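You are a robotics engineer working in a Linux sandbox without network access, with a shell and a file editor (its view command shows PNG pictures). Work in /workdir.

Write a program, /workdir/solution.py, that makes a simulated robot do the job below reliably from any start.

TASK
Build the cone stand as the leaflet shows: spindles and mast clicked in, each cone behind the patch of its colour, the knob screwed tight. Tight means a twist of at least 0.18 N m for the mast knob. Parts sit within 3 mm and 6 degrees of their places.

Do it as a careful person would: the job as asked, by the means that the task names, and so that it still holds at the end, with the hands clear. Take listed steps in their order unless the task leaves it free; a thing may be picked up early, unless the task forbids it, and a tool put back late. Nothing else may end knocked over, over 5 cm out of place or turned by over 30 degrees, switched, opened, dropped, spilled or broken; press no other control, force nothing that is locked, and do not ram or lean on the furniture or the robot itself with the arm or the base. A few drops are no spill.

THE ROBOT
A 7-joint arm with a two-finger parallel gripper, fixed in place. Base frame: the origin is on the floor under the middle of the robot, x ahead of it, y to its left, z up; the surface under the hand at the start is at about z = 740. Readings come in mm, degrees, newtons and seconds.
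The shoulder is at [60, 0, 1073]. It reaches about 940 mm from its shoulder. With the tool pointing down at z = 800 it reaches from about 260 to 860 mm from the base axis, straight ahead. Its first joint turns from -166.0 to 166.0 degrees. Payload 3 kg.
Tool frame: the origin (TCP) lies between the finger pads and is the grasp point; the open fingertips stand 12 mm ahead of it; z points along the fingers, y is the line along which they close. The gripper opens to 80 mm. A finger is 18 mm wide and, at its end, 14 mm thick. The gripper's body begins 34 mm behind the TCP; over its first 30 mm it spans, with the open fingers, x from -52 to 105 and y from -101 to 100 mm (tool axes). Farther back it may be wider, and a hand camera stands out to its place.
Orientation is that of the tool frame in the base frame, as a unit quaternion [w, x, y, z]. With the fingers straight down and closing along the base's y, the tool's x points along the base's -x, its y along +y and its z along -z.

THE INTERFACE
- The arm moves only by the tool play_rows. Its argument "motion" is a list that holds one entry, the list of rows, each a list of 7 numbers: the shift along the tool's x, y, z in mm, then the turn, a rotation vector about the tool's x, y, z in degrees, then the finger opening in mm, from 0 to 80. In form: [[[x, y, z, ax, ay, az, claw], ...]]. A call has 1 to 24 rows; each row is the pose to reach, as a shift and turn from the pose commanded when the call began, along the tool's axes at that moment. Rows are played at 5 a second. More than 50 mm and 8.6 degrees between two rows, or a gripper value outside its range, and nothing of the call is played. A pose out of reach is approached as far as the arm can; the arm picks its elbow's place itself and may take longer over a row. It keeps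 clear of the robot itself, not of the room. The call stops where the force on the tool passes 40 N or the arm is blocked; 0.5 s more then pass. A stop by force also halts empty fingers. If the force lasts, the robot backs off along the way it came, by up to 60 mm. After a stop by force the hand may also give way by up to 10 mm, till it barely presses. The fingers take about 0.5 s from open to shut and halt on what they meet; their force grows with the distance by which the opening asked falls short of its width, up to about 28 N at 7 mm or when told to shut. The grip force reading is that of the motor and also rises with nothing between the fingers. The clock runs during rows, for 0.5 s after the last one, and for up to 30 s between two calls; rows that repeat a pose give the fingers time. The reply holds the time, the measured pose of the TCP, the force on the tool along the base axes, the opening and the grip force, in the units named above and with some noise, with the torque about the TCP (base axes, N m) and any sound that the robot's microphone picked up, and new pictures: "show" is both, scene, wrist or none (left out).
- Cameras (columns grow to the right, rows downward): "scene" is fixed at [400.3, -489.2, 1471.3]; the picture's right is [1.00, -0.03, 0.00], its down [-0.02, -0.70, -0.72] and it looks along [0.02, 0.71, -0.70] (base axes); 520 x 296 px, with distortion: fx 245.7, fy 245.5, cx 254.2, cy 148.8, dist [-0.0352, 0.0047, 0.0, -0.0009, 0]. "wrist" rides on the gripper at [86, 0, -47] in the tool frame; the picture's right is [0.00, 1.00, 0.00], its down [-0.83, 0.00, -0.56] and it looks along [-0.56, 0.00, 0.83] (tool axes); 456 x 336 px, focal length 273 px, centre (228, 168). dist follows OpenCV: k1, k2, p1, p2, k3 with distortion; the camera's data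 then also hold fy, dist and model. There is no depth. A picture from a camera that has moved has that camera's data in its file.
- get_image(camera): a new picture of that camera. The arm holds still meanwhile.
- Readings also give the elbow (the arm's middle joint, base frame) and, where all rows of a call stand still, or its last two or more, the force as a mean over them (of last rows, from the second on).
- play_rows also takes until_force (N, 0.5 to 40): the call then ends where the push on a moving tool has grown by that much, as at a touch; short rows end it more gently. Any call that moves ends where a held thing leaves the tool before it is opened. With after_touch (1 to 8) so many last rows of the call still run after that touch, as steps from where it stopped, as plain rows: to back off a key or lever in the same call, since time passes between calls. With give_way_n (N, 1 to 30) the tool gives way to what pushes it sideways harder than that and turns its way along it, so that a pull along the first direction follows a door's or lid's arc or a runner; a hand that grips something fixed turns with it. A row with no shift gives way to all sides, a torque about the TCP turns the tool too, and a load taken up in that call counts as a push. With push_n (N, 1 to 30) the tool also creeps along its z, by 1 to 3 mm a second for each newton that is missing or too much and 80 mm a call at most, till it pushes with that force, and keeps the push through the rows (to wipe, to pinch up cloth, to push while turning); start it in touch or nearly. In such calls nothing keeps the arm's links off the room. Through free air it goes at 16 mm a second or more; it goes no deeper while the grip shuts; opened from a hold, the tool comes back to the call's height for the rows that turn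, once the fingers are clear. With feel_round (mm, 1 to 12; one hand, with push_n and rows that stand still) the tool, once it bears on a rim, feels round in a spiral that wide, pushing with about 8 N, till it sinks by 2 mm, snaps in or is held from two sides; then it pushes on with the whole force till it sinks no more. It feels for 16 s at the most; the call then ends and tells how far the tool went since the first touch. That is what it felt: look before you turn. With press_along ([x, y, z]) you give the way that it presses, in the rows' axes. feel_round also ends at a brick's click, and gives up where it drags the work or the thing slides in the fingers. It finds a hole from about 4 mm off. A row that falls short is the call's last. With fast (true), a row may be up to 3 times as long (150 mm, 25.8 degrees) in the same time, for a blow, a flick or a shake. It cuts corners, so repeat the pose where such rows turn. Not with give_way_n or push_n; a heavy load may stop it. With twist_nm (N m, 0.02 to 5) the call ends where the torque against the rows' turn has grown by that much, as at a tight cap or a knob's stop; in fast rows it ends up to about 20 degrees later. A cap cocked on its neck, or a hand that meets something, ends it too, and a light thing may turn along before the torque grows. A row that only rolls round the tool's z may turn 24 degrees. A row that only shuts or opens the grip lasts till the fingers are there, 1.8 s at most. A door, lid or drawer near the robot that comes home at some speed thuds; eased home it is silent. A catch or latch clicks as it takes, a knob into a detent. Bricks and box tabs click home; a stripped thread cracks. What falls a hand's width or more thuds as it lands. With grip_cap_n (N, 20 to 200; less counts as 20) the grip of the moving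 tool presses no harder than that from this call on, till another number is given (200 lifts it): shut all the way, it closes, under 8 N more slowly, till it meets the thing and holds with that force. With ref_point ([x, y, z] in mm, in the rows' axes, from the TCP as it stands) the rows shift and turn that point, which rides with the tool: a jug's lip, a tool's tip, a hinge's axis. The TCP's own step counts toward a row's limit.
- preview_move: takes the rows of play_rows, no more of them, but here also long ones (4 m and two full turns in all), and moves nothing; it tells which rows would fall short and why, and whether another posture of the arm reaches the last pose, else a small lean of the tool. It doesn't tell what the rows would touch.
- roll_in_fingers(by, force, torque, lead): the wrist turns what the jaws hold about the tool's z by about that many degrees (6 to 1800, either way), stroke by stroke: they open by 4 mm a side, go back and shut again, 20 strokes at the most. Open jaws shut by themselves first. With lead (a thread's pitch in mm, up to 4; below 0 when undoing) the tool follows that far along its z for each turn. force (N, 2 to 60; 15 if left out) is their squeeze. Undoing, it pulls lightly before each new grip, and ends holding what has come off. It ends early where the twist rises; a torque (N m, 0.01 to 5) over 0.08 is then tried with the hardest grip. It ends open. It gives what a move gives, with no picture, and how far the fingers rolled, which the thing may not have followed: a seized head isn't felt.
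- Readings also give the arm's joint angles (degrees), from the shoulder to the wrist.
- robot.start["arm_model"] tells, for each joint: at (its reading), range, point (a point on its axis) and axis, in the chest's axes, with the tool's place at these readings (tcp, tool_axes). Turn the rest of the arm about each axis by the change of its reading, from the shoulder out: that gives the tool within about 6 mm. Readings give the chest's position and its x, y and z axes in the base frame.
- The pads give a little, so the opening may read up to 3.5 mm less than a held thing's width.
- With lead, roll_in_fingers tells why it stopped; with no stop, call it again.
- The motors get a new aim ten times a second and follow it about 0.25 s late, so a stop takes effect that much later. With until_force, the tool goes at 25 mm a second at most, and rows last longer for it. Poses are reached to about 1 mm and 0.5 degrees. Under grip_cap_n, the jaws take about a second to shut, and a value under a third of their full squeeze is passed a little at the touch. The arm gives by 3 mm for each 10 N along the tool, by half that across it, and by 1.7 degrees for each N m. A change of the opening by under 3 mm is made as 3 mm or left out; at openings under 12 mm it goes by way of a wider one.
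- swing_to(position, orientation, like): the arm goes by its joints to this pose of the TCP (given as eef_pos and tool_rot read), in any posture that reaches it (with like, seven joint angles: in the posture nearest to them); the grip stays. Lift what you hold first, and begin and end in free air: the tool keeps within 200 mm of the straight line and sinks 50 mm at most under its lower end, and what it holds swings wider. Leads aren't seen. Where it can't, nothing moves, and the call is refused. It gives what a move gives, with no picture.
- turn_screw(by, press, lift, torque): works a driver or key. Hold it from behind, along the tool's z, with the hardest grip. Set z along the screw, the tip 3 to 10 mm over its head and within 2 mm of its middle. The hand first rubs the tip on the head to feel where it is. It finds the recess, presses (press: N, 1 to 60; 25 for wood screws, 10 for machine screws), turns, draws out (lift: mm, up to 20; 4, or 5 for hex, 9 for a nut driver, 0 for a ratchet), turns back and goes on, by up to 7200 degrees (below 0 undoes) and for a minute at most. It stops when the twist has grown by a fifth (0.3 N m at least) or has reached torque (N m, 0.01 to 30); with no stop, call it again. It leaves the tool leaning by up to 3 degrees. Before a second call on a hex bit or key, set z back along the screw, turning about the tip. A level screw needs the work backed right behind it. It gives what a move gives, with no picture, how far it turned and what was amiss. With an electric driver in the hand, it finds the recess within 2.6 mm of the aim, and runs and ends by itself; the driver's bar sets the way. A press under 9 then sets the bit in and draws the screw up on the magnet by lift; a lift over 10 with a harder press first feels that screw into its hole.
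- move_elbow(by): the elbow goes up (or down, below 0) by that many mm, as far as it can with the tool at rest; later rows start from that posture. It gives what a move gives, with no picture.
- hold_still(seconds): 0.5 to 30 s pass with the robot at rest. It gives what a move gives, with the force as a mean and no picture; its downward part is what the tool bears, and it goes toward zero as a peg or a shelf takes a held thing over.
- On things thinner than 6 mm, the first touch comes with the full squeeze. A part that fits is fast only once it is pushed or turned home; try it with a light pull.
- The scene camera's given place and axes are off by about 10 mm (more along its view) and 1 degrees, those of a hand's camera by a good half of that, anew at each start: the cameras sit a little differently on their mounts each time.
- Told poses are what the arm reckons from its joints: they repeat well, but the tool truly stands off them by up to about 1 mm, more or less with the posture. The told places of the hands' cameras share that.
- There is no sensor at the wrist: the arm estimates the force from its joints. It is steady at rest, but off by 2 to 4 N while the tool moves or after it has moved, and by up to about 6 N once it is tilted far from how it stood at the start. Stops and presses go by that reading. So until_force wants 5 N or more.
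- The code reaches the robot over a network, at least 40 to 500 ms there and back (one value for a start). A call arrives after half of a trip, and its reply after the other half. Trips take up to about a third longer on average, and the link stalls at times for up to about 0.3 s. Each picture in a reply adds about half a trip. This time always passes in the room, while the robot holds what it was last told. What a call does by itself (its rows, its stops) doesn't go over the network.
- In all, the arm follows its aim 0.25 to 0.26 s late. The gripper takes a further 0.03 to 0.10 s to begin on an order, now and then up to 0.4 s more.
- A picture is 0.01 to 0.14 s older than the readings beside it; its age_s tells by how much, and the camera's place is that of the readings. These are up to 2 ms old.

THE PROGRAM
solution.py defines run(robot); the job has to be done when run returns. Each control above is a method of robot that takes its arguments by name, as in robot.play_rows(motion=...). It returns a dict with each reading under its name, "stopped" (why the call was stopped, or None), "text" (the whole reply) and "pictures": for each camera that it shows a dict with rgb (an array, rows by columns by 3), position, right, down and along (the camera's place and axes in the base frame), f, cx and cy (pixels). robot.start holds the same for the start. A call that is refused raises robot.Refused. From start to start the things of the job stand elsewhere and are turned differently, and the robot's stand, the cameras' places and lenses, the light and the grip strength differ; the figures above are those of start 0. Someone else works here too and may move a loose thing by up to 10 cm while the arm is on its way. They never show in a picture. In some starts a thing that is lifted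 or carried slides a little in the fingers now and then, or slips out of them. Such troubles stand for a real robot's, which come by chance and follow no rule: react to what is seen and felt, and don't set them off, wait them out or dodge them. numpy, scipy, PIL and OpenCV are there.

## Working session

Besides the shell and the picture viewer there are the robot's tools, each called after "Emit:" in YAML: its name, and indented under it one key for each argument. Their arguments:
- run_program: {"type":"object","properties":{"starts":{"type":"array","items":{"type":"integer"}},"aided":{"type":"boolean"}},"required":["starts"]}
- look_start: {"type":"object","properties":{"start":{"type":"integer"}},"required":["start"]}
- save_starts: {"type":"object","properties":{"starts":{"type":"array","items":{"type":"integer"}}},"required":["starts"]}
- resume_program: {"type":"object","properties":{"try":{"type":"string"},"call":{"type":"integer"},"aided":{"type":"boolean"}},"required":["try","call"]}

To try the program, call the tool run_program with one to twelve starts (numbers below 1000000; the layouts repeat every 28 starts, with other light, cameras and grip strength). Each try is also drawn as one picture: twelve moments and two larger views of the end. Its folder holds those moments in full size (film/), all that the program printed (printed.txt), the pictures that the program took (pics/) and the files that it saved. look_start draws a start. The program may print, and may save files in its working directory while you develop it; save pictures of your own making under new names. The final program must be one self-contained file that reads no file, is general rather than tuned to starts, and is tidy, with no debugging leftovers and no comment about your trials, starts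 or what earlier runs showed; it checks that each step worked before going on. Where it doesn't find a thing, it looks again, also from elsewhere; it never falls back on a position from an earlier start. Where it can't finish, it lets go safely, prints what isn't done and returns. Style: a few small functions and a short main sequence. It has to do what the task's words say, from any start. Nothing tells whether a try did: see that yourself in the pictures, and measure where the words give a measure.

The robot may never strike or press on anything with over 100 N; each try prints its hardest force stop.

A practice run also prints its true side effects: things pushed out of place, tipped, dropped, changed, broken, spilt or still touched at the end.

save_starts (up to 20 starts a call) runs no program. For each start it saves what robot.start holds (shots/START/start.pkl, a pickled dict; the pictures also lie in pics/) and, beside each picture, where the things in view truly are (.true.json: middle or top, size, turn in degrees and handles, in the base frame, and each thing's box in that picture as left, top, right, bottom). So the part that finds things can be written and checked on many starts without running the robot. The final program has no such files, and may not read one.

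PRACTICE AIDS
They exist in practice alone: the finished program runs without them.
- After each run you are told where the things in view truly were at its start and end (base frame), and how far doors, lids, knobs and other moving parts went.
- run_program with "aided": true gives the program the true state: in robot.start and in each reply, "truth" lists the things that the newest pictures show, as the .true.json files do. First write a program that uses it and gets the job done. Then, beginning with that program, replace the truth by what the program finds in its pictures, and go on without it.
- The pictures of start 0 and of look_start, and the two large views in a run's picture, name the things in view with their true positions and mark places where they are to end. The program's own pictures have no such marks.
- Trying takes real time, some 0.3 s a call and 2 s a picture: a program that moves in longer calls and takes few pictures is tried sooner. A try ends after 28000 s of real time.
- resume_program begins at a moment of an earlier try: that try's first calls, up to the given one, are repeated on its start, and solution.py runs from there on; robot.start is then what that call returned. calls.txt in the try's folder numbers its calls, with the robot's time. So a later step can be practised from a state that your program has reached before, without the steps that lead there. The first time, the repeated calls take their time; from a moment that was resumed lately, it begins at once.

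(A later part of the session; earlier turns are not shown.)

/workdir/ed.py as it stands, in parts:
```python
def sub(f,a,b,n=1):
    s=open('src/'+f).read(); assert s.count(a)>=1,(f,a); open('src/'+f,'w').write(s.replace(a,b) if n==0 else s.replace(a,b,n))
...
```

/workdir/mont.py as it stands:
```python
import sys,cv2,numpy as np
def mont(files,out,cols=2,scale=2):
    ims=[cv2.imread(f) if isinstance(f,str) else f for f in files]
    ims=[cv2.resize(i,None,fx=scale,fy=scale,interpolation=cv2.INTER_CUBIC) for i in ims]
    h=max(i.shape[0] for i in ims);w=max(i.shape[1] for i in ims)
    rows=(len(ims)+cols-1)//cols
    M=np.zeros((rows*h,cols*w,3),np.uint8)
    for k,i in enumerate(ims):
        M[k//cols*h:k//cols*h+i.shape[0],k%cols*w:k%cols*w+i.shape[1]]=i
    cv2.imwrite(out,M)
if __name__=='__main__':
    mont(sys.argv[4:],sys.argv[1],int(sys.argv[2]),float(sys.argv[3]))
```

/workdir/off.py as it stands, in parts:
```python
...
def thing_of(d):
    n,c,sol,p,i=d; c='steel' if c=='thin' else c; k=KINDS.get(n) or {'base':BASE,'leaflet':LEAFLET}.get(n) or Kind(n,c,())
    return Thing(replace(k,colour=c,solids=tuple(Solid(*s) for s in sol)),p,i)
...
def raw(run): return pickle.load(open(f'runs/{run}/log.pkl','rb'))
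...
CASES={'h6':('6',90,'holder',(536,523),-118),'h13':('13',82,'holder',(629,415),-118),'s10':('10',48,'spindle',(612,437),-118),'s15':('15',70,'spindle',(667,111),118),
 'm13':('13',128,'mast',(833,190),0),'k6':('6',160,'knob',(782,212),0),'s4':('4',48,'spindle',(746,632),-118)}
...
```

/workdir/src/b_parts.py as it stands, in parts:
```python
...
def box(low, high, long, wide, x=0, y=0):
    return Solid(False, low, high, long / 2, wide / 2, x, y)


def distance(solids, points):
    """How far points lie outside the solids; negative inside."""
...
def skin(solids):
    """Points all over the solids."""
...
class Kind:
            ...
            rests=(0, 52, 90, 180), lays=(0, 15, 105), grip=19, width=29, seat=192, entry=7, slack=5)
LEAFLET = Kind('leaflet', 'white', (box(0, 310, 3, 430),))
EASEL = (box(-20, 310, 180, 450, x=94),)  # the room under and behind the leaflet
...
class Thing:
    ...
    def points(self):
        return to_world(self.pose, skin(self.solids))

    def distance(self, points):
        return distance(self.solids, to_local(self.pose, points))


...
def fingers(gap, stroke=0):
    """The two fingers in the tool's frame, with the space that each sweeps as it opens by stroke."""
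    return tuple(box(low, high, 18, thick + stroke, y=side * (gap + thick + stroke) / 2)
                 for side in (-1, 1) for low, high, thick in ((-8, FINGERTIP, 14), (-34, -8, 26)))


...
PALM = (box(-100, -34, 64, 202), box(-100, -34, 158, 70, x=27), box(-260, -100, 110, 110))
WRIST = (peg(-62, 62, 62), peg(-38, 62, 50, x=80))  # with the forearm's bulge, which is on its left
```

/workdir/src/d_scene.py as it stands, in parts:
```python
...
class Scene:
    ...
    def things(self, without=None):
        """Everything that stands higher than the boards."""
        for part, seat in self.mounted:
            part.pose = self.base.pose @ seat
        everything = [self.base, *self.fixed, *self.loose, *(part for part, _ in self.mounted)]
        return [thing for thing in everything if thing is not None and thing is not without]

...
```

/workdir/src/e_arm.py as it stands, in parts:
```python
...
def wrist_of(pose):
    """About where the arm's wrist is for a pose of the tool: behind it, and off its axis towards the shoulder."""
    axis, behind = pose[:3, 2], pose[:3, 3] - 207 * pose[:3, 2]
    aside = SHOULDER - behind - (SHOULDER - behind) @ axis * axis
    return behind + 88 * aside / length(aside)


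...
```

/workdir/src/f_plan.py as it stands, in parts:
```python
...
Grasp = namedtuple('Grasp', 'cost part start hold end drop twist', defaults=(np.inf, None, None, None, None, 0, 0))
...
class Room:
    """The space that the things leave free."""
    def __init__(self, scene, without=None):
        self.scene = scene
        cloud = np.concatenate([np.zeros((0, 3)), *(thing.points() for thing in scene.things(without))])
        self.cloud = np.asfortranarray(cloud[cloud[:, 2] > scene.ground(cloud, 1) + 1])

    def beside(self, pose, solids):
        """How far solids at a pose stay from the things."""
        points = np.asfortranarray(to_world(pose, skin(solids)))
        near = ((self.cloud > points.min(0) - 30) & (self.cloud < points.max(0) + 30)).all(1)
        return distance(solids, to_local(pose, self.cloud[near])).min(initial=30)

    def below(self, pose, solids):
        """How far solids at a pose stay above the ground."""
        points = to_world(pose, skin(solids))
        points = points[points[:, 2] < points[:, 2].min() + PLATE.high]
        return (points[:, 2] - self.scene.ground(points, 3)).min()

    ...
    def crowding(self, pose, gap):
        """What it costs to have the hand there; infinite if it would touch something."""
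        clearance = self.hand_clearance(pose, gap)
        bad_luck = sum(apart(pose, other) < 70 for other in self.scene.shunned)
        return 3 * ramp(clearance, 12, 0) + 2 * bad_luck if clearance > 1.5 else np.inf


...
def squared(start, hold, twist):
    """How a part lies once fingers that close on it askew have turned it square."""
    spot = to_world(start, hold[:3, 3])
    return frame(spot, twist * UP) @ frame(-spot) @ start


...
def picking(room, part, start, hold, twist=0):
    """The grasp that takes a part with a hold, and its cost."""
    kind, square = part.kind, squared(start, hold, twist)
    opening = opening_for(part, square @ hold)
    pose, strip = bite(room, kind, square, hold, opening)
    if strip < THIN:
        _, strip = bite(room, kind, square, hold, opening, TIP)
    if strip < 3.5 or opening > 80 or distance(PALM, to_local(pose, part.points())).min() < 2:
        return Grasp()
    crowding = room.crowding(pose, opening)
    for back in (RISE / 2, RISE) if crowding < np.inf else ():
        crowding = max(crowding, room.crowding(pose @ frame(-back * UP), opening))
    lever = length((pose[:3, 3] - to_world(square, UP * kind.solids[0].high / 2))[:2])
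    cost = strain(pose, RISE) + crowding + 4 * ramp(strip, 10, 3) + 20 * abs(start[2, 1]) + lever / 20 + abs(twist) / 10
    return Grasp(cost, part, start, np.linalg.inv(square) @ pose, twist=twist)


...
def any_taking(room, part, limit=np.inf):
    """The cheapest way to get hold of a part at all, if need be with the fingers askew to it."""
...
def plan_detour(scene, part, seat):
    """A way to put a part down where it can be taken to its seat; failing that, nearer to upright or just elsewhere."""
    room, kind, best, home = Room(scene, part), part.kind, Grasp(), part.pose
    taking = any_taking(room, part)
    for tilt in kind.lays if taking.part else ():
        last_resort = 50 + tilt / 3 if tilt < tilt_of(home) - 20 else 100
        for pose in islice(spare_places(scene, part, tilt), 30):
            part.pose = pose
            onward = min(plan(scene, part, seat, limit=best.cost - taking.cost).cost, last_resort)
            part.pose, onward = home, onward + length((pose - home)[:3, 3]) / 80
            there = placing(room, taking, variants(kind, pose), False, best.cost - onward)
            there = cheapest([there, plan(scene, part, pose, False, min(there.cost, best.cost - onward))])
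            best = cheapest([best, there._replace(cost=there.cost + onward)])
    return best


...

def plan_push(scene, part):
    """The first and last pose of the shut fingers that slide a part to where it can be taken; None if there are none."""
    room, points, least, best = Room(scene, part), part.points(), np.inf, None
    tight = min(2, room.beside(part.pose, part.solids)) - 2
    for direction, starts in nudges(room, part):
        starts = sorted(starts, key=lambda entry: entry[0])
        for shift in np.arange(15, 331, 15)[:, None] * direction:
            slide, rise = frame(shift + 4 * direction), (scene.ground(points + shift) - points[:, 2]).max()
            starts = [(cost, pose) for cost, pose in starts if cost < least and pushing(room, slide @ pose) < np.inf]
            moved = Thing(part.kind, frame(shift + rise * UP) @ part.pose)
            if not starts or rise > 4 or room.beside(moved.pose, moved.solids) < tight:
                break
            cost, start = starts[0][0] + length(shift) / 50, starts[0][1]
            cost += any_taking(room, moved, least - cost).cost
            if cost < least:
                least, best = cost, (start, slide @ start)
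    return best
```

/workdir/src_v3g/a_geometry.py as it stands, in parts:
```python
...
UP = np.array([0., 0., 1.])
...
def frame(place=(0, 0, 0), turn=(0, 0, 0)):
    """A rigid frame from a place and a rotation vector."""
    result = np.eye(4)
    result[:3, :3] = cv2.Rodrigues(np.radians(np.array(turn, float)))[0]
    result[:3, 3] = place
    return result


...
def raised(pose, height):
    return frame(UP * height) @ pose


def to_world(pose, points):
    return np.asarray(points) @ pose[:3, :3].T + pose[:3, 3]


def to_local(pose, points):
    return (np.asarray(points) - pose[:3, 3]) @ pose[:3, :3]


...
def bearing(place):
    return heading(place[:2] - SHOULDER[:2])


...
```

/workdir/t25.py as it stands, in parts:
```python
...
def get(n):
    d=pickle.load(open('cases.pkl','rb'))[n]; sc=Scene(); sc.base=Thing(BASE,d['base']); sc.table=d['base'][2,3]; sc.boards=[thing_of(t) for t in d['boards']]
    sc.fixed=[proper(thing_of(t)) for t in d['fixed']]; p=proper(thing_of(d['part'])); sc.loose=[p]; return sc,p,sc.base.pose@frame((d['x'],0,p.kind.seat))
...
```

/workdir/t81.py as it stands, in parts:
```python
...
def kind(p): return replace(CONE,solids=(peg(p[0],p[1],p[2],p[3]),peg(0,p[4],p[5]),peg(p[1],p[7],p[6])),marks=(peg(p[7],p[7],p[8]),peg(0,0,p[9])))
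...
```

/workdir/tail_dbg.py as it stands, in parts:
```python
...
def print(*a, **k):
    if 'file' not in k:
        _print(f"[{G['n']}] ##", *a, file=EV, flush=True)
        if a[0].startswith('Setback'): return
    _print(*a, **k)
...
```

View /workdir/v/a.png

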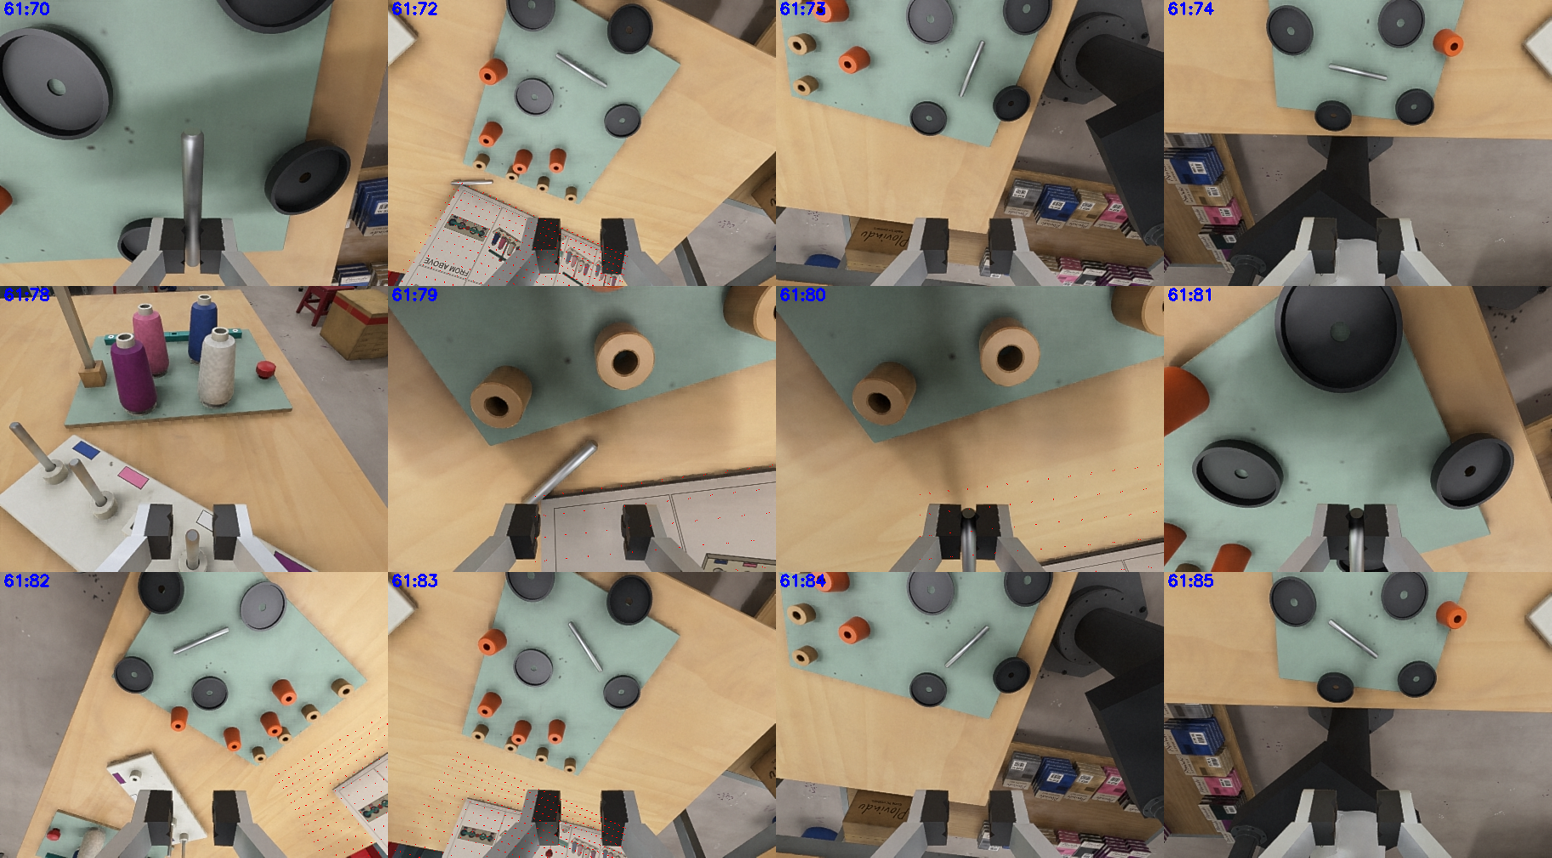

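```bash
cd /workdir && cat off.py | head -60; cat > t83.py <<'E'
from off import *
L=raw('025_start61'); d=L[79]
t=[thing_of(t) for t in d['things'] if t[0]=='leaflet'][0]
P=t.points()
print(t.pose, d['tool'], d['joints'], L[80]['joints'], d['gap'])
for dz in (0,-20,-45):
    pose=raised(d['tool'],dz)
    print(dz,[round(distance((s,),to_local(pose,P)).min(),1) for s in PALM+fingers(d['gap'])])
    w=frame(wrist_of(pose), (bearing(pose[:3, 3]) + 90) * UP)
    print('   wrist',distance(WRIST,to_local(w,P)).min())
    i=distance(PALM,to_local(pose,P)).argmin(); print('  nearest pt', to_local(pose,P[i]), to_local(t.pose,P[i]))
E
OMP_NUM_THREADS=1 python3 t83.py; sed -n '318,334p' runs/025_start61/calls.txt | cut -c1-200
```

```text
import pickle,glob,sys,time
exec(''.join(open(f).read() for f in sorted(glob.glob(__import__('os').environ.get('SRC','src')+'/[a-z]_*.py'))))
from mont import mont
np.set_printoptions(precision=2,suppress=True,linewidth=200)
def tool_of(l):
    T=frame(l['eef_pos']); T[:3,:3]=Rotation.from_quat(np.roll(l['tool_rot'],-1)).as_matrix(); return T
def load(f):
    L=pickle.load(open(f,'rb')); cam=Camera(); T={}
    for n,r,l in L:
        for t in r.get('truth',[]): T[(t['name'],tuple(t['centre']))]=t
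    return cam,{n:View(r['pictures']['wrist'],cam,tool_of(l),l['finger_gap']) for n,r,l in L},list(T.values())
def draw(v,things,others=(),sc=2):
    im=cv2.resize(v.rgb[:,:,::-1],None,fx=sc,fy=sc,interpolation=cv2.INTER_CUBIC)
    for c in cv2.findContours(v.free(),cv2.RETR_LIST,cv2.CHAIN_APPROX_SIMPLE)[0]: cv2.polylines(im,[(c*sc).astype(np.int32)],True,(255,255,0))
    for t in things:
        P=outline(t,v,[o for o in others if o is not t])[0]
        for u in v.project(to_world(t.pose,P)): cv2.circle(im,tuple(int(round(a)) for a in (u+.5)*sc-.5),1,(0,255,0),-1)
    return im
def crop(v,t,others=(),size=400,both=True):
    u=v.project(t.points()); c=(u.min(0)+u.max(0))/2; h=max((u.max(0)-u.min(0)).max()/2*1.25,12); sc=size/2/h
    M=np.array([[sc,0,size/2-c[0]*sc],[0,sc,size/2-c[1]*sc]]); im=cv2.warpAffine(v.rgb[:,:,::-1],M,(size,size),flags=cv2.INTER_CUBIC)
    P,Tn=outline(t,v,[o for o in others if o is not t])
    if len(P):
        P=to_world(t.pose,P); e,n,ok=nearest_edges(v,P,Tn@t.pose[:3,:3].T,2)
        for u,k,o in zip(v.project(P),e,ok): cv2.circle(im,tuple(int(round(a)) for a in M@[*u,1]),1,(0,255,0) if o and length(u-k)<1 else (0,0,255),-1)
    return im
NM={'dish':'cone dish','holder':'cone holder','cone':'overlock cone','spindle':'spindle','mast':'square mast','guide bar':'thread guide bar','knob':'mast knob'}
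KINDS={k.name:k for k in (SPINDLE,DISH,HOLDER,CONE,MAST,BAR,KNOB)}
def scene_of(s,cam=None):
    d=pickle.load(open(f'scenes/{s}.pkl','rb')); sc=Scene()
    if cam: sc.camera=cam
    sc.camera.error,sc.camera.white=d['error'],d['white']; sc.base=Thing(BASE,d['base']); sc.table=d['base'][2,3]
    sc.boards=[Thing(Kind('board','board',(Solid(*a),)),p) for a,p in d['boards']]; sc.fixed=[Thing(LEAFLET,p) for p in d['fixed']]
    sc.cones={x:replace(CONE,colour=c) for x,c in d['cones'].items()}
    sc.loose=[Thing(KINDS[n] if n!='cone' else [k for k in sc.cones.values() if k.colour==c][0],p,i) for n,c,p,i in d['loose']]
    return sc
def thing_of(d):
    n,c,sol,p,i=d; c='steel' if c=='thin' else c; k=KINDS.get(n) or {'base':BASE,'leaflet':LEAFLET}.get(n) or Kind(n,c,())
    return Thing(replace(k,colour=c,solids=tuple(Solid(*s) for s in sol)),p,i)
def frames(run):
    out=[]
    for d in pickle.load(open(f'runs/{run}/log.pkl','rb')):
        cam=Camera(); cam.error,cam.white=d['error'],d['white']; v=View(d['pic'],cam,d['tool'],d['gap'])
        v.things=[thing_of(t) for t in d['things']]; v.held=thing_of(d['held']) if d['held'] else None; v.truth=d['truth']; v.boards=[thing_of(t) for t in d['boards']]; v.n=d['n']; out.append(v)
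    return out
def truth_near(v,t,r=60):
    T=[x for x in v.truth or [] if x['name']==dict(NM,base='cone stand base').get(t.kind.name)]
    x=min(T,key=lambda x:length(x['centre']-t.middle),default=None)
    return x if x and length(x['centre']-t.middle)<r else None
def raw(run): return pickle.load(open(f'runs/{run}/log.pkl','rb'))
def scene_at(v):
    sc=Scene(); sc.camera=v.camera; sc.base=v.things[0]; sc.table=sc.base.pose[2,3]; sc.boards=v.boards; sc.fixed=v.things[1:]; return sc
def same_cam(V):
    for v in V: v.camera=V[-1].camera
    return V
def triang(V,U):
    A=np.zeros((3,3));b=np.zeros(3)
    for v,u in zip(V,U):
        d=v.pose[:3,:3]@np.r_[(np.array(u)-v.centre)/v.f,1]; d/=length(d); M=np.eye(3)-np.outer(d,d); A+=M; b+=M@v.pose[:3,3]
    return np.linalg.solve(A,b)
[[  0.75  -0.51   0.43 570.25]
 [  0.44   0.86   0.25 617.49]
 [ -0.5    0.     0.87 739.71]
 [  0.     0.     0.     1.  ]] [[ -0.94  -0.33  -0.   625.7 ]
 [ -0.33   0.94   0.   449.4 ]
 [  0.     0.    -1.   798.8 ]
 [  0.     0.     0.     1.  ]] [25.6, 52.7, 16.5, 81.4, -17.3, 48.7, 28.0] [26.3, 52.8, 15.8, 81.0, -17.3, 48.4, 28.2] 38.6
0 [np.float64(24.4), np.float64(19.0), np.float64(37.2), np.float64(35.3), np.float64(41.8), np.float64(31.0), np.float64(35.1)]
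   wrist 117.74279707347063
  nearest pt [-70.28  51.39 -14.99] [  -1.5  -136.17   84.55]
-20 [np.float64(19.3), np.float64(14.1), np.float64(30.2), np.float64(28.4), np.float64(35.2), np.float64(25.2), np.float64(28.7)]
   wrist 110.34677959313726
  nearest pt [-66.13  35.98 -22.82] [  -1.5  -150.5    70.45]
-45 [np.float64(10.8), np.float64(7.2), np.float64(26.1), np.float64(28.3), np.float64(28.3), np.float64(19.9), np.float64(21.4)]
   wrist 97.54990583164792
  nearest pt [-59.17  34.64 -35.59] [  -1.5  -150.5    56.36]
318 848.3 s play_rows
319 881.3 s move_elbow
320 886.9 s play_rows
321 888.4 s play_rows
322 889.8 s play_rows
323 891.3 s play_rows
324 896.8 s play_rows
325 898.3 s play_rows
326 899.7 s play_rows
327 901.1 s play_rows
328 902.6 s play_rows
329 908.0 s play_rows
330 909.4 s play_rows
331 911.5 s play_rows
332 916.6 s play_rows
333 918.2 s play_rows
334 919.6 s play_rows
```

View /workdir/runs/025_start61/film.png

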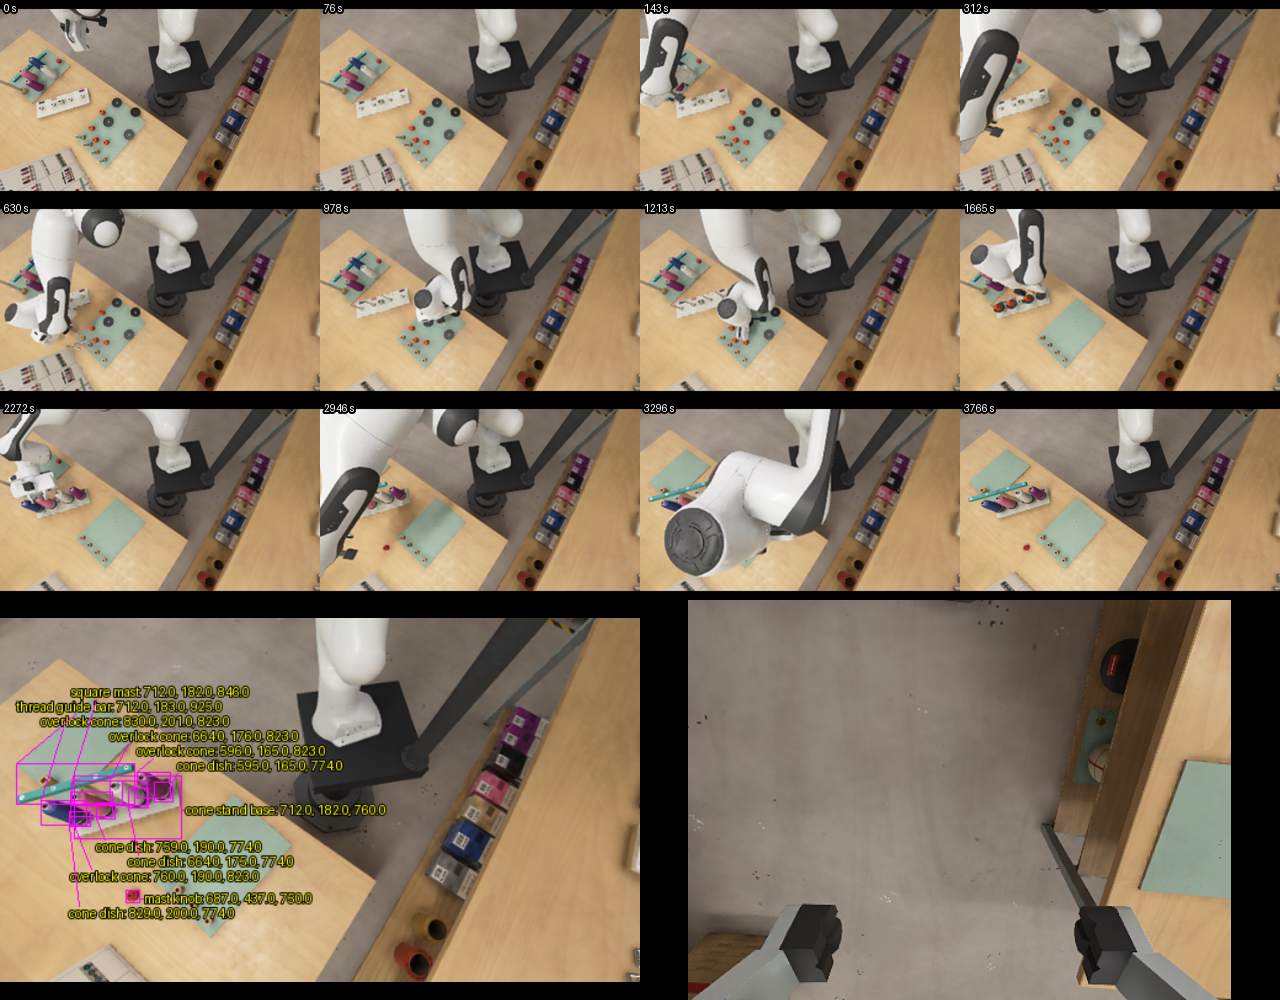

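```bash
cd /workdir && cp -r src src_v3h && cat ed.py && python3 - <<'E'
from ed import *
sub('b_parts.py',"LEAFLET = Kind('leaflet', 'white', (box(0, 310, 3, 430),))","LEAFLET = Kind('leaflet', 'white', (box(0, 310, 14, 430, x=5.5),))")
sub('f_plan.py',"""        self.scene = scene
        cloud = np.concatenate([np.zeros((0, 3)), *(thing.points() for thing in scene.things(without))])
""","""        self.scene, self.things = scene, scene.things(without)
        cloud = np.concatenate([np.zeros((0, 3)), *(thing.points() for thing in self.things)])
""")
sub('f_plan.py',"""    def below(self, pose, solids):""","""    def depth(self, pose, solids):
        \"\"\"How deep solids at a pose would be in the things.\"\"\"
        points = to_world(pose, skin(solids))
        return max(0, *(-thing.distance(points).min() for thing in self.things))

    def below(self, pose, solids):""")
sub('f_plan.py',"""    crowding = room.crowding(pose, opening)
    for back""","""    crowding = room.crowding(pose, opening)
    if twist and crowding < np.inf and room.depth(square, kind.solids) > 4:
        return Grasp()
    for back""")
sub('f_plan.py',"""    tight = min(2, room.beside(part.pose, part.solids)) - 2
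""","""    leeway = room.depth(part.pose, part.solids) + 2
""")
sub('f_plan.py',"room.beside(moved.pose, moved.solids) < tight","room.depth(moved.pose, moved.solids) > leeway")
E
cat t26.py; cat t26.out | tail -50
```

```text
def sub(f,a,b,n=1):
    s=open('src/'+f).read(); assert s.count(a)>=1,(f,a); open('src/'+f,'w').write(s.replace(a,b) if n==0 else s.replace(a,b,n))
def block(f,start,end,new):
    s=open('src/'+f).read(); i=s.index(start); j=s.index(end,i+len(start)) if end else len(s); open('src/'+f,'w').write(s[:i]+new+s[j:])
from t25 import *
ims=[]
for n in sys.argv[1:] or CASES:
    sc,p,seat=get(n); o=[]
    im=np.full((300,300,3),255,np.uint8); c=p.middle.copy()
    def pts(P,col):
        for q in P: cv2.circle(im,(int(150-(q[1]-c[1])*.6),int(150-(q[0]-c[0])*.6)),0,col,-1)
    for t in sc.things(p)+sc.boards: P=t.points(); pts(P[P[:,2]<770],(200,200,200)); pts(P[P[:,2]>=770],(90,90,90))
    for it in range(3):
        t0=time.time(); pts(p.points(),[(0,0,255),(0,160,0),(255,0,0)][it])
        g=plan(sc,p,seat)
        if g.cost==np.inf: g=plan_detour(sc,p,seat)
        if g.cost<np.inf:
            P=squared(g.start,g.hold,g.twist)@g.hold; pts(to_world(P,skin(fingers(opening_for(p,P))+PALM[:1])[::3]),(255,160,0)); o.append(f'plan {g.cost:.0f} z{g.hold[2,3]:.0f} tw{g.twist} lean{180-tilt_of(P):.0f} op{opening_for(p,P):.0f} T{tilt_of(g.end):.0f} ({time.time()-t0:.0f}s)'); break
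        t0=time.time(); e=plan_push(sc,p)
        if not e: o.append('NO PUSH'); break
        d=(e[1]-e[0])[:3,3]; o.append(f'push {d[:2].round()} lean{180-tilt_of(e[0]):.0f} roll{polar(e[0])[3]:.0f} ({time.time()-t0:.0f}s)'); pts(to_world(e[0],skin(fingers(0)[::2])),(255,0,255))
        p.pose=frame(d*(1-4/length(d)))@p.pose; P=p.points(); p.pose=raised(p.pose,-(P[:,2]-sc.ground(P)).min())
    print(n,o,flush=True); cv2.putText(im,n,(4,16),0,.6,(0,0,0),2); ims.append(im)
mont(ims,'v/a.png',4,1)
s15 ['plan 37 z8 tw0 lean50 op20 T90 (31s)']
m13 ['push [-14.  47.] lean10 roll170 (14s)', 'plan 30 z8 tw-20 lean1 op31 T90 (6s)']
k6 ['NO PUSH']
s4 ['NO PUSH']
m6 ['plan 30 z81 tw55 lean9 op72 T90 (6s)']
c9 ['plan 21 z40 tw20 lean7 op74 T95 (52s)']
c15 ['plan 16 z40 tw0 lean11 op61 T0 (1s)']
c12 ['plan 17 z24 tw0 lean3 op63 T95 (63s)']
m31 ['plan 26 z8 tw0 lean10 op24 T90 (4s)']
m52 ['push [-229. -243.] lean10 roll71 (30s)', 'plan 13 z81 tw0 lean2 op25 T90 (3s)']
m39 ['NO PUSH']
s38 ['plan 23 z8 tw55 lean0 op57 T90 (27s)']
c51 ['NO PUSH']
s68 ['plan 19 z40 tw20 lean0 op29 T90 (14s)']
s68b ['plan 18 z41 tw0 lean4 op20 T90 (11s)']
s68c ['plan 18 z23 tw0 lean0 op20 T90 (11s)']
s62 ['plan 36 z8 tw55 lean30 op41 T90 (17s)']
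```

```bash
cd /workdir && export OMP_NUM_THREADS=1 && python3 -c "
from t25 import *
print(list(CASES))" && (timeout 560 python3 t26.py s15 m13 m6 c9 m31 m52 s38 > o0.txt 2>&1 & timeout 560 python3 t26.py s68 s68b s62 c12 s4 m39 > o1.txt 2>&1; wait; cat o0.txt o1.txt)
```

```text
['h6', 'h13', 's10', 's15', 'm13', 'k6', 's4', 'm6', 'c9', 'c15', 'c12', 'm31', 'm52', 'm39', 's38', 'c51', 's68', 's68b', 's68c', 's62', 'k61', 'k71', 'm62']
s15 ['plan 37 z8 tw0 lean50 op20 T90 (33s)']
m13 ['push [-14.  47.] lean10 roll170 (15s)', 'plan 32 z8 tw55 lean5 op69 T90 (7s)']
m6 ['push [ 8. 17.] lean15 roll160 (10s)', 'plan 39 z154 tw55 lean2 op66 T90 (4s)']
c9 ['plan 20 z40 tw20 lean7 op75 T95 (49s)']
m31 ['plan 26 z8 tw0 lean10 op24 T90 (4s)']
m52 ['push [-229. -243.] lean10 roll71 (30s)', 'plan 13 z81 tw0 lean2 op25 T90 (3s)']
s38 ['NO PUSH']
s68 ['plan 19 z40 tw20 lean0 op29 T90 (14s)']
s68b ['plan 18 z41 tw0 lean4 op20 T90 (11s)']
s62 ['plan 36 z8 tw55 lean30 op41 T90 (19s)']
c12 ['plan 17 z24 tw0 lean3 op63 T95 (63s)']
s4 ['NO PUSH']
m39 ['NO PUSH']
```

```bash
cd /workdir && export OMP_NUM_THREADS=1 && cat > t84.py <<'E'
from t25 import *
import t25
for n in sys.argv[1:]:
    sc,p,seat=get(n)
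    d0=Room.depth; Room.depth=lambda *a:0
    room=Room(sc,p); g=any_taking(room,p); Room.depth=d0
    sq=squared(g.start,g.hold,g.twist); P=to_world(sq,skin(p.kind.solids))
    print(n,g.cost,g.twist,p.middle,[(t.kind.name,round(-t.distance(P).min(),1)) for t in room.things if t.distance(P).min()<0])
E
python3 t84.py s38 m6 s62 m13
```

```text
s38 9.545923093026358 55 [490.97 547.98 744.78] [('leaflet', np.float64(6.6))]
m6 12.308655929325608 55 [779.07 382.27 751.34] [('base', np.float64(7.0))]
s62 16.30086846574256 55 [697.13 346.29 758.7 ] [('base', np.float64(0.1))]Traceback (most recent call last):
  File "/workdir/t84.py", line 7, in <module>
    sq=squared(g.start,g.hold,g.twist); P=to_world(sq,skin(p.kind.solids))
  File "<string>", line 1112, in squared
TypeError: 'NoneType' object is not subscriptable
```

```bash
cd /workdir && export OMP_NUM_THREADS=1 && python3 - <<'E'
from ed import *
sub('b_parts.py',"(box(0, 310, 14, 430, x=5.5),))","(box(0, 310, 50, 430, x=23.5),))")
sub('f_plan.py',"""    if twist and crowding < np.inf and room.depth(square, kind.solids) > 4:
        return Grasp()
""","""    if twist and crowding < np.inf:
        crowding += np.interp(room.depth(square, kind.solids), (0, 20), (0, 20), right=np.inf)
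""")
E
(timeout 560 python3 t26.py m13 m6 s38 > o0.txt 2>&1 & timeout 560 python3 t26.py s62 m52 s68 > o1.txt 2>&1; wait; cat o0.txt o1.txt); cat t25.py | head -40; cat mock2.py | head -70
```

```text
m13 ['push [-14.  47.] lean10 roll170 (15s)', 'plan 32 z8 tw55 lean5 op69 T90 (7s)']
m6 ['plan 37 z81 tw55 lean9 op72 T90 (5s)']
s38 ['NO PUSH']
s62 ['plan 36 z8 tw55 lean30 op41 T90 (19s)']
m52 ['push [-229. -243.] lean10 roll71 (30s)', 'plan 13 z81 tw0 lean2 op25 T90 (3s)']
s68 ['plan 19 z40 tw20 lean0 op29 T90 (13s)']
from off import *
import pickle,os
if not os.path.exists('cases.pkl'):
    D={}
    for n,c in CASES.items():
        sc,p=case(*c[:4]); pk=lambda t:(t.kind.name,t.kind.colour,[tuple(s) for s in t.kind.solids],t.pose,t.in_stand)
        D[n]=dict(base=sc.base.pose,boards=[pk(t) for t in sc.boards],fixed=[pk(t) for t in sc.fixed],part=pk(p),x=c[4])
    pickle.dump(D,open('cases.pkl','wb'))
def get(n):
    d=pickle.load(open('cases.pkl','rb'))[n]; sc=Scene(); sc.base=Thing(BASE,d['base']); sc.table=d['base'][2,3]; sc.boards=[thing_of(t) for t in d['boards']]
    sc.fixed=[proper(thing_of(t)) for t in d['fixed']]; p=proper(thing_of(d['part'])); sc.loose=[p]; return sc,p,sc.base.pose@frame((d['x'],0,p.kind.seat))
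if __name__=='__main__':
  for n in sys.argv[1:] or CASES:
    sc,p,seat=get(n); kind=p.kind; room=Room(sc,p); print('==',n,p.middle,f'T{tilt_of(p.pose):.0f} r{radius_of(p.middle):.0f}',sorted([(round(float(t.distance(p.points()).min())),t.kind.name) for t in sc.things(p)+sc.boards])[:4])
    best=[]
    for z in np.linspace(8,kind.grip,5):
      for st in variants(kind,p.pose):
        for tilt in range(-180,180,5):
            hold=hand_pose((0,0,z),0,tilt); pose=st@hold
            if 180-tilt_of(pose)>65: continue
            pose,strip=bite(room,kind,st,hold); g=kind.width+PLAY
            c=[room.clearance(pose,PALM)-2,room.clearance(frame(wrist_of(pose)),WRIST)-2,room.beside(pose,fingers(g)),strip-2,(REACH-stretch(raised(pose,RISE)))/3]
            best.append((min(c),z,180-tilt_of(pose),np.round(c,1),picking(room,p,st,hold),polar(pose)[3]))
    for b in sorted(best,key=lambda b:-b[0])[:2]: print(f'   z{b[1]:.0f} lean{b[2]:.0f} palm/wrist/fing/strip/reach',b[3],f'cost {b[4]:.1f} roll {b[5]:.0f}')
import sys
a=sys.argv[1:]; sys.argv=sys.argv[:1]
exec(open('mock.py').read())
_c=off.choose
def choose(scene,planner,step,parts):
    t=time.time(); e,g=_c(scene,planner,step,parts)
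    if parts: print('  ',planner.__name__,step[0][0].name,len(parts),e and e[1],g and round(g.cost,1),g and round(tilt_of(g.start)),round(time.time()-t),'s',flush=True)
    return e,g
off.choose=choose
for n in a:
    sc=scene_of(n); off.fit=lambda *a,**k:.9; off.take_stock=lambda *a:0; off.Scene=lambda:sc
    off.survey=lambda arm,scene:sc.cones; r=R(sc); t0=time.time(); run(r); print(n,r.n,'calls',round(r.t),'s sim',round(time.time()-t0),'s cpu')
```

```bash
cd /workdir && export OMP_NUM_THREADS=1 && python3 - <<'E'
from ed import *
sub('f_plan.py',"""        crowding += np.interp(room.depth(square, kind.solids), (0, 20), (0, 20), right=np.inf)
""","""        crowding += 1.5 * room.depth(square, kind.solids)
""")
sub('f_plan.py',"""    taking = any_taking(room, part)
    for tilt in kind.lays if taking.part else ():
""","""    taking = any_taking(room, part)
    if not taking.part or taking.cost > 20 and plan_push(scene, part, taking.cost):
        return best
    for tilt in kind.lays:
""")
sub('f_plan.py',"def plan_push(scene, part):","def plan_push(scene, part, limit=np.inf):")
sub('f_plan.py',"room, points, least, best = Room(scene, part), part.points(), np.inf, None","room, points, least, best = Room(scene, part), part.points(), limit, None")
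E
(timeout 560 python3 t26.py m13 m6 s38 > o0.txt 2>&1 & timeout 560 python3 t26.py s62 s15 s68 > o1.txt 2>&1; wait; cat o0.txt o1.txt)
```

```text
m13 ['push [-14.  47.] lean10 roll170 (14s)', 'plan 32 z8 tw55 lean5 op69 T90 (7s)']
m6 ['plan 41 z81 tw55 lean9 op72 T90 (16s)']
s38 ['plan 57 z68 tw55 lean0 op58 T90 (41s)']
s62 ['plan 36 z8 tw55 lean30 op41 T90 (18s)']
s15 ['plan 37 z8 tw0 lean50 op20 T90 (32s)']
s68 ['plan 19 z40 tw20 lean0 op29 T90 (13s)']
```

```bash
cd /workdir && for d in runs/021_* runs/022_*; do echo "$d: $(grep -c 'Setback' $d/ev.txt) setbacks; $(tail -2 $d/printed.txt | cut -c1-150 | tr '\n' ' ') $(grep -c DROP $d/ev.txt)"; done; awk 'length>120' src/*.py | wc -l; awk 'length>120 {print FILENAME": "FNR": "length}' src/*.py
```

```text
runs/021_start8:  setbacks;   rose [33.5, 15.6, -118.7, 119.9, 20.7, 70.2, -170.5] [ 514.1  -78.4 1112.4  155.1    5.8    0.4]    home 600,1150 ok [-76.0, 6.9, -2.5, 98.1, 0.4, 75.0, -45.4] [ 600.2  -78.4 1150.    45.1    0.1   -0.1] None  
runs/022_start31: 14 setbacks; GAVE UP [('mast', 0)] Stopped: too many setbacks. Not done: mast, guide bar, knob  5
runs/022_start32: 10 setbacks; GAVE UP [('spindle', -118)] The cone stand is built.  4
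runs/022_start35: 19 setbacks; GAVE UP [('mast', 0)] Stopped: too many setbacks. Not done: spindle, mast, guide bar, knob  3
runs/022_start38: 8 setbacks; GAVE UP [('spindle', -118)] The cone stand is built.  4
runs/022_start39: 15 setbacks; GAVE UP [('mast', 0)] Stopped: too many setbacks. Not done: mast, guide bar, knob  5
runs/022_start42: 10 setbacks; GAVE UP [('spindle', -118)] The cone stand is built.  4
runs/022_start45: 11 setbacks; GAVE UP [('spindle', -118)] The cone stand is built.  5
runs/022_start47: 9 setbacks; GAVE UP [('spindle', 118)] The cone stand is built.  3
runs/022_start49: 3 setbacks; The cone stand is built.  3
runs/022_start51: 18 setbacks; GAVE UP [('cone', 48)] The cone stand is built.  6
runs/022_start52: 17 setbacks; GAVE UP [('mast', 0)] Stopped: too many setbacks. Not done: spindle, mast, guide bar, knob  4
runs/022_start54: 10 setbacks; GAVE UP [('mast', 0)] Stopped: too many setbacks. Not done: mast, guide bar, knob  3
22
src/c_vision.py: 77: 130
src/c_vision.py: 176: 121
src/c_vision.py: 196: 121
src/c_vision.py: 230: 121
src/c_vision.py: 240: 121
src/c_vision.py: 249: 122
src/d_scene.py: 22: 125
src/d_scene.py: 130: 124
src/d_scene.py: 175: 122
src/d_scene.py: 236: 128
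src/d_scene.py: 250: 125
src/d_scene.py: 253: 126
src/d_scene.py: 325: 137
src/e_arm.py: 70: 122
src/f_plan.py: 104: 121
src/f_plan.py: 167: 128
src/f_plan.py: 172: 123
src/f_plan.py: 266: 121
src/h_skills.py: 85: 127
src/h_skills.py: 139: 128
src/i_main.py: 20: 131
src/i_main.py: 110: 127grep: runs/021_start8/ev.txt: No such file or directory
grep: runs/021_start8/ev.txt: No such file or directory
```

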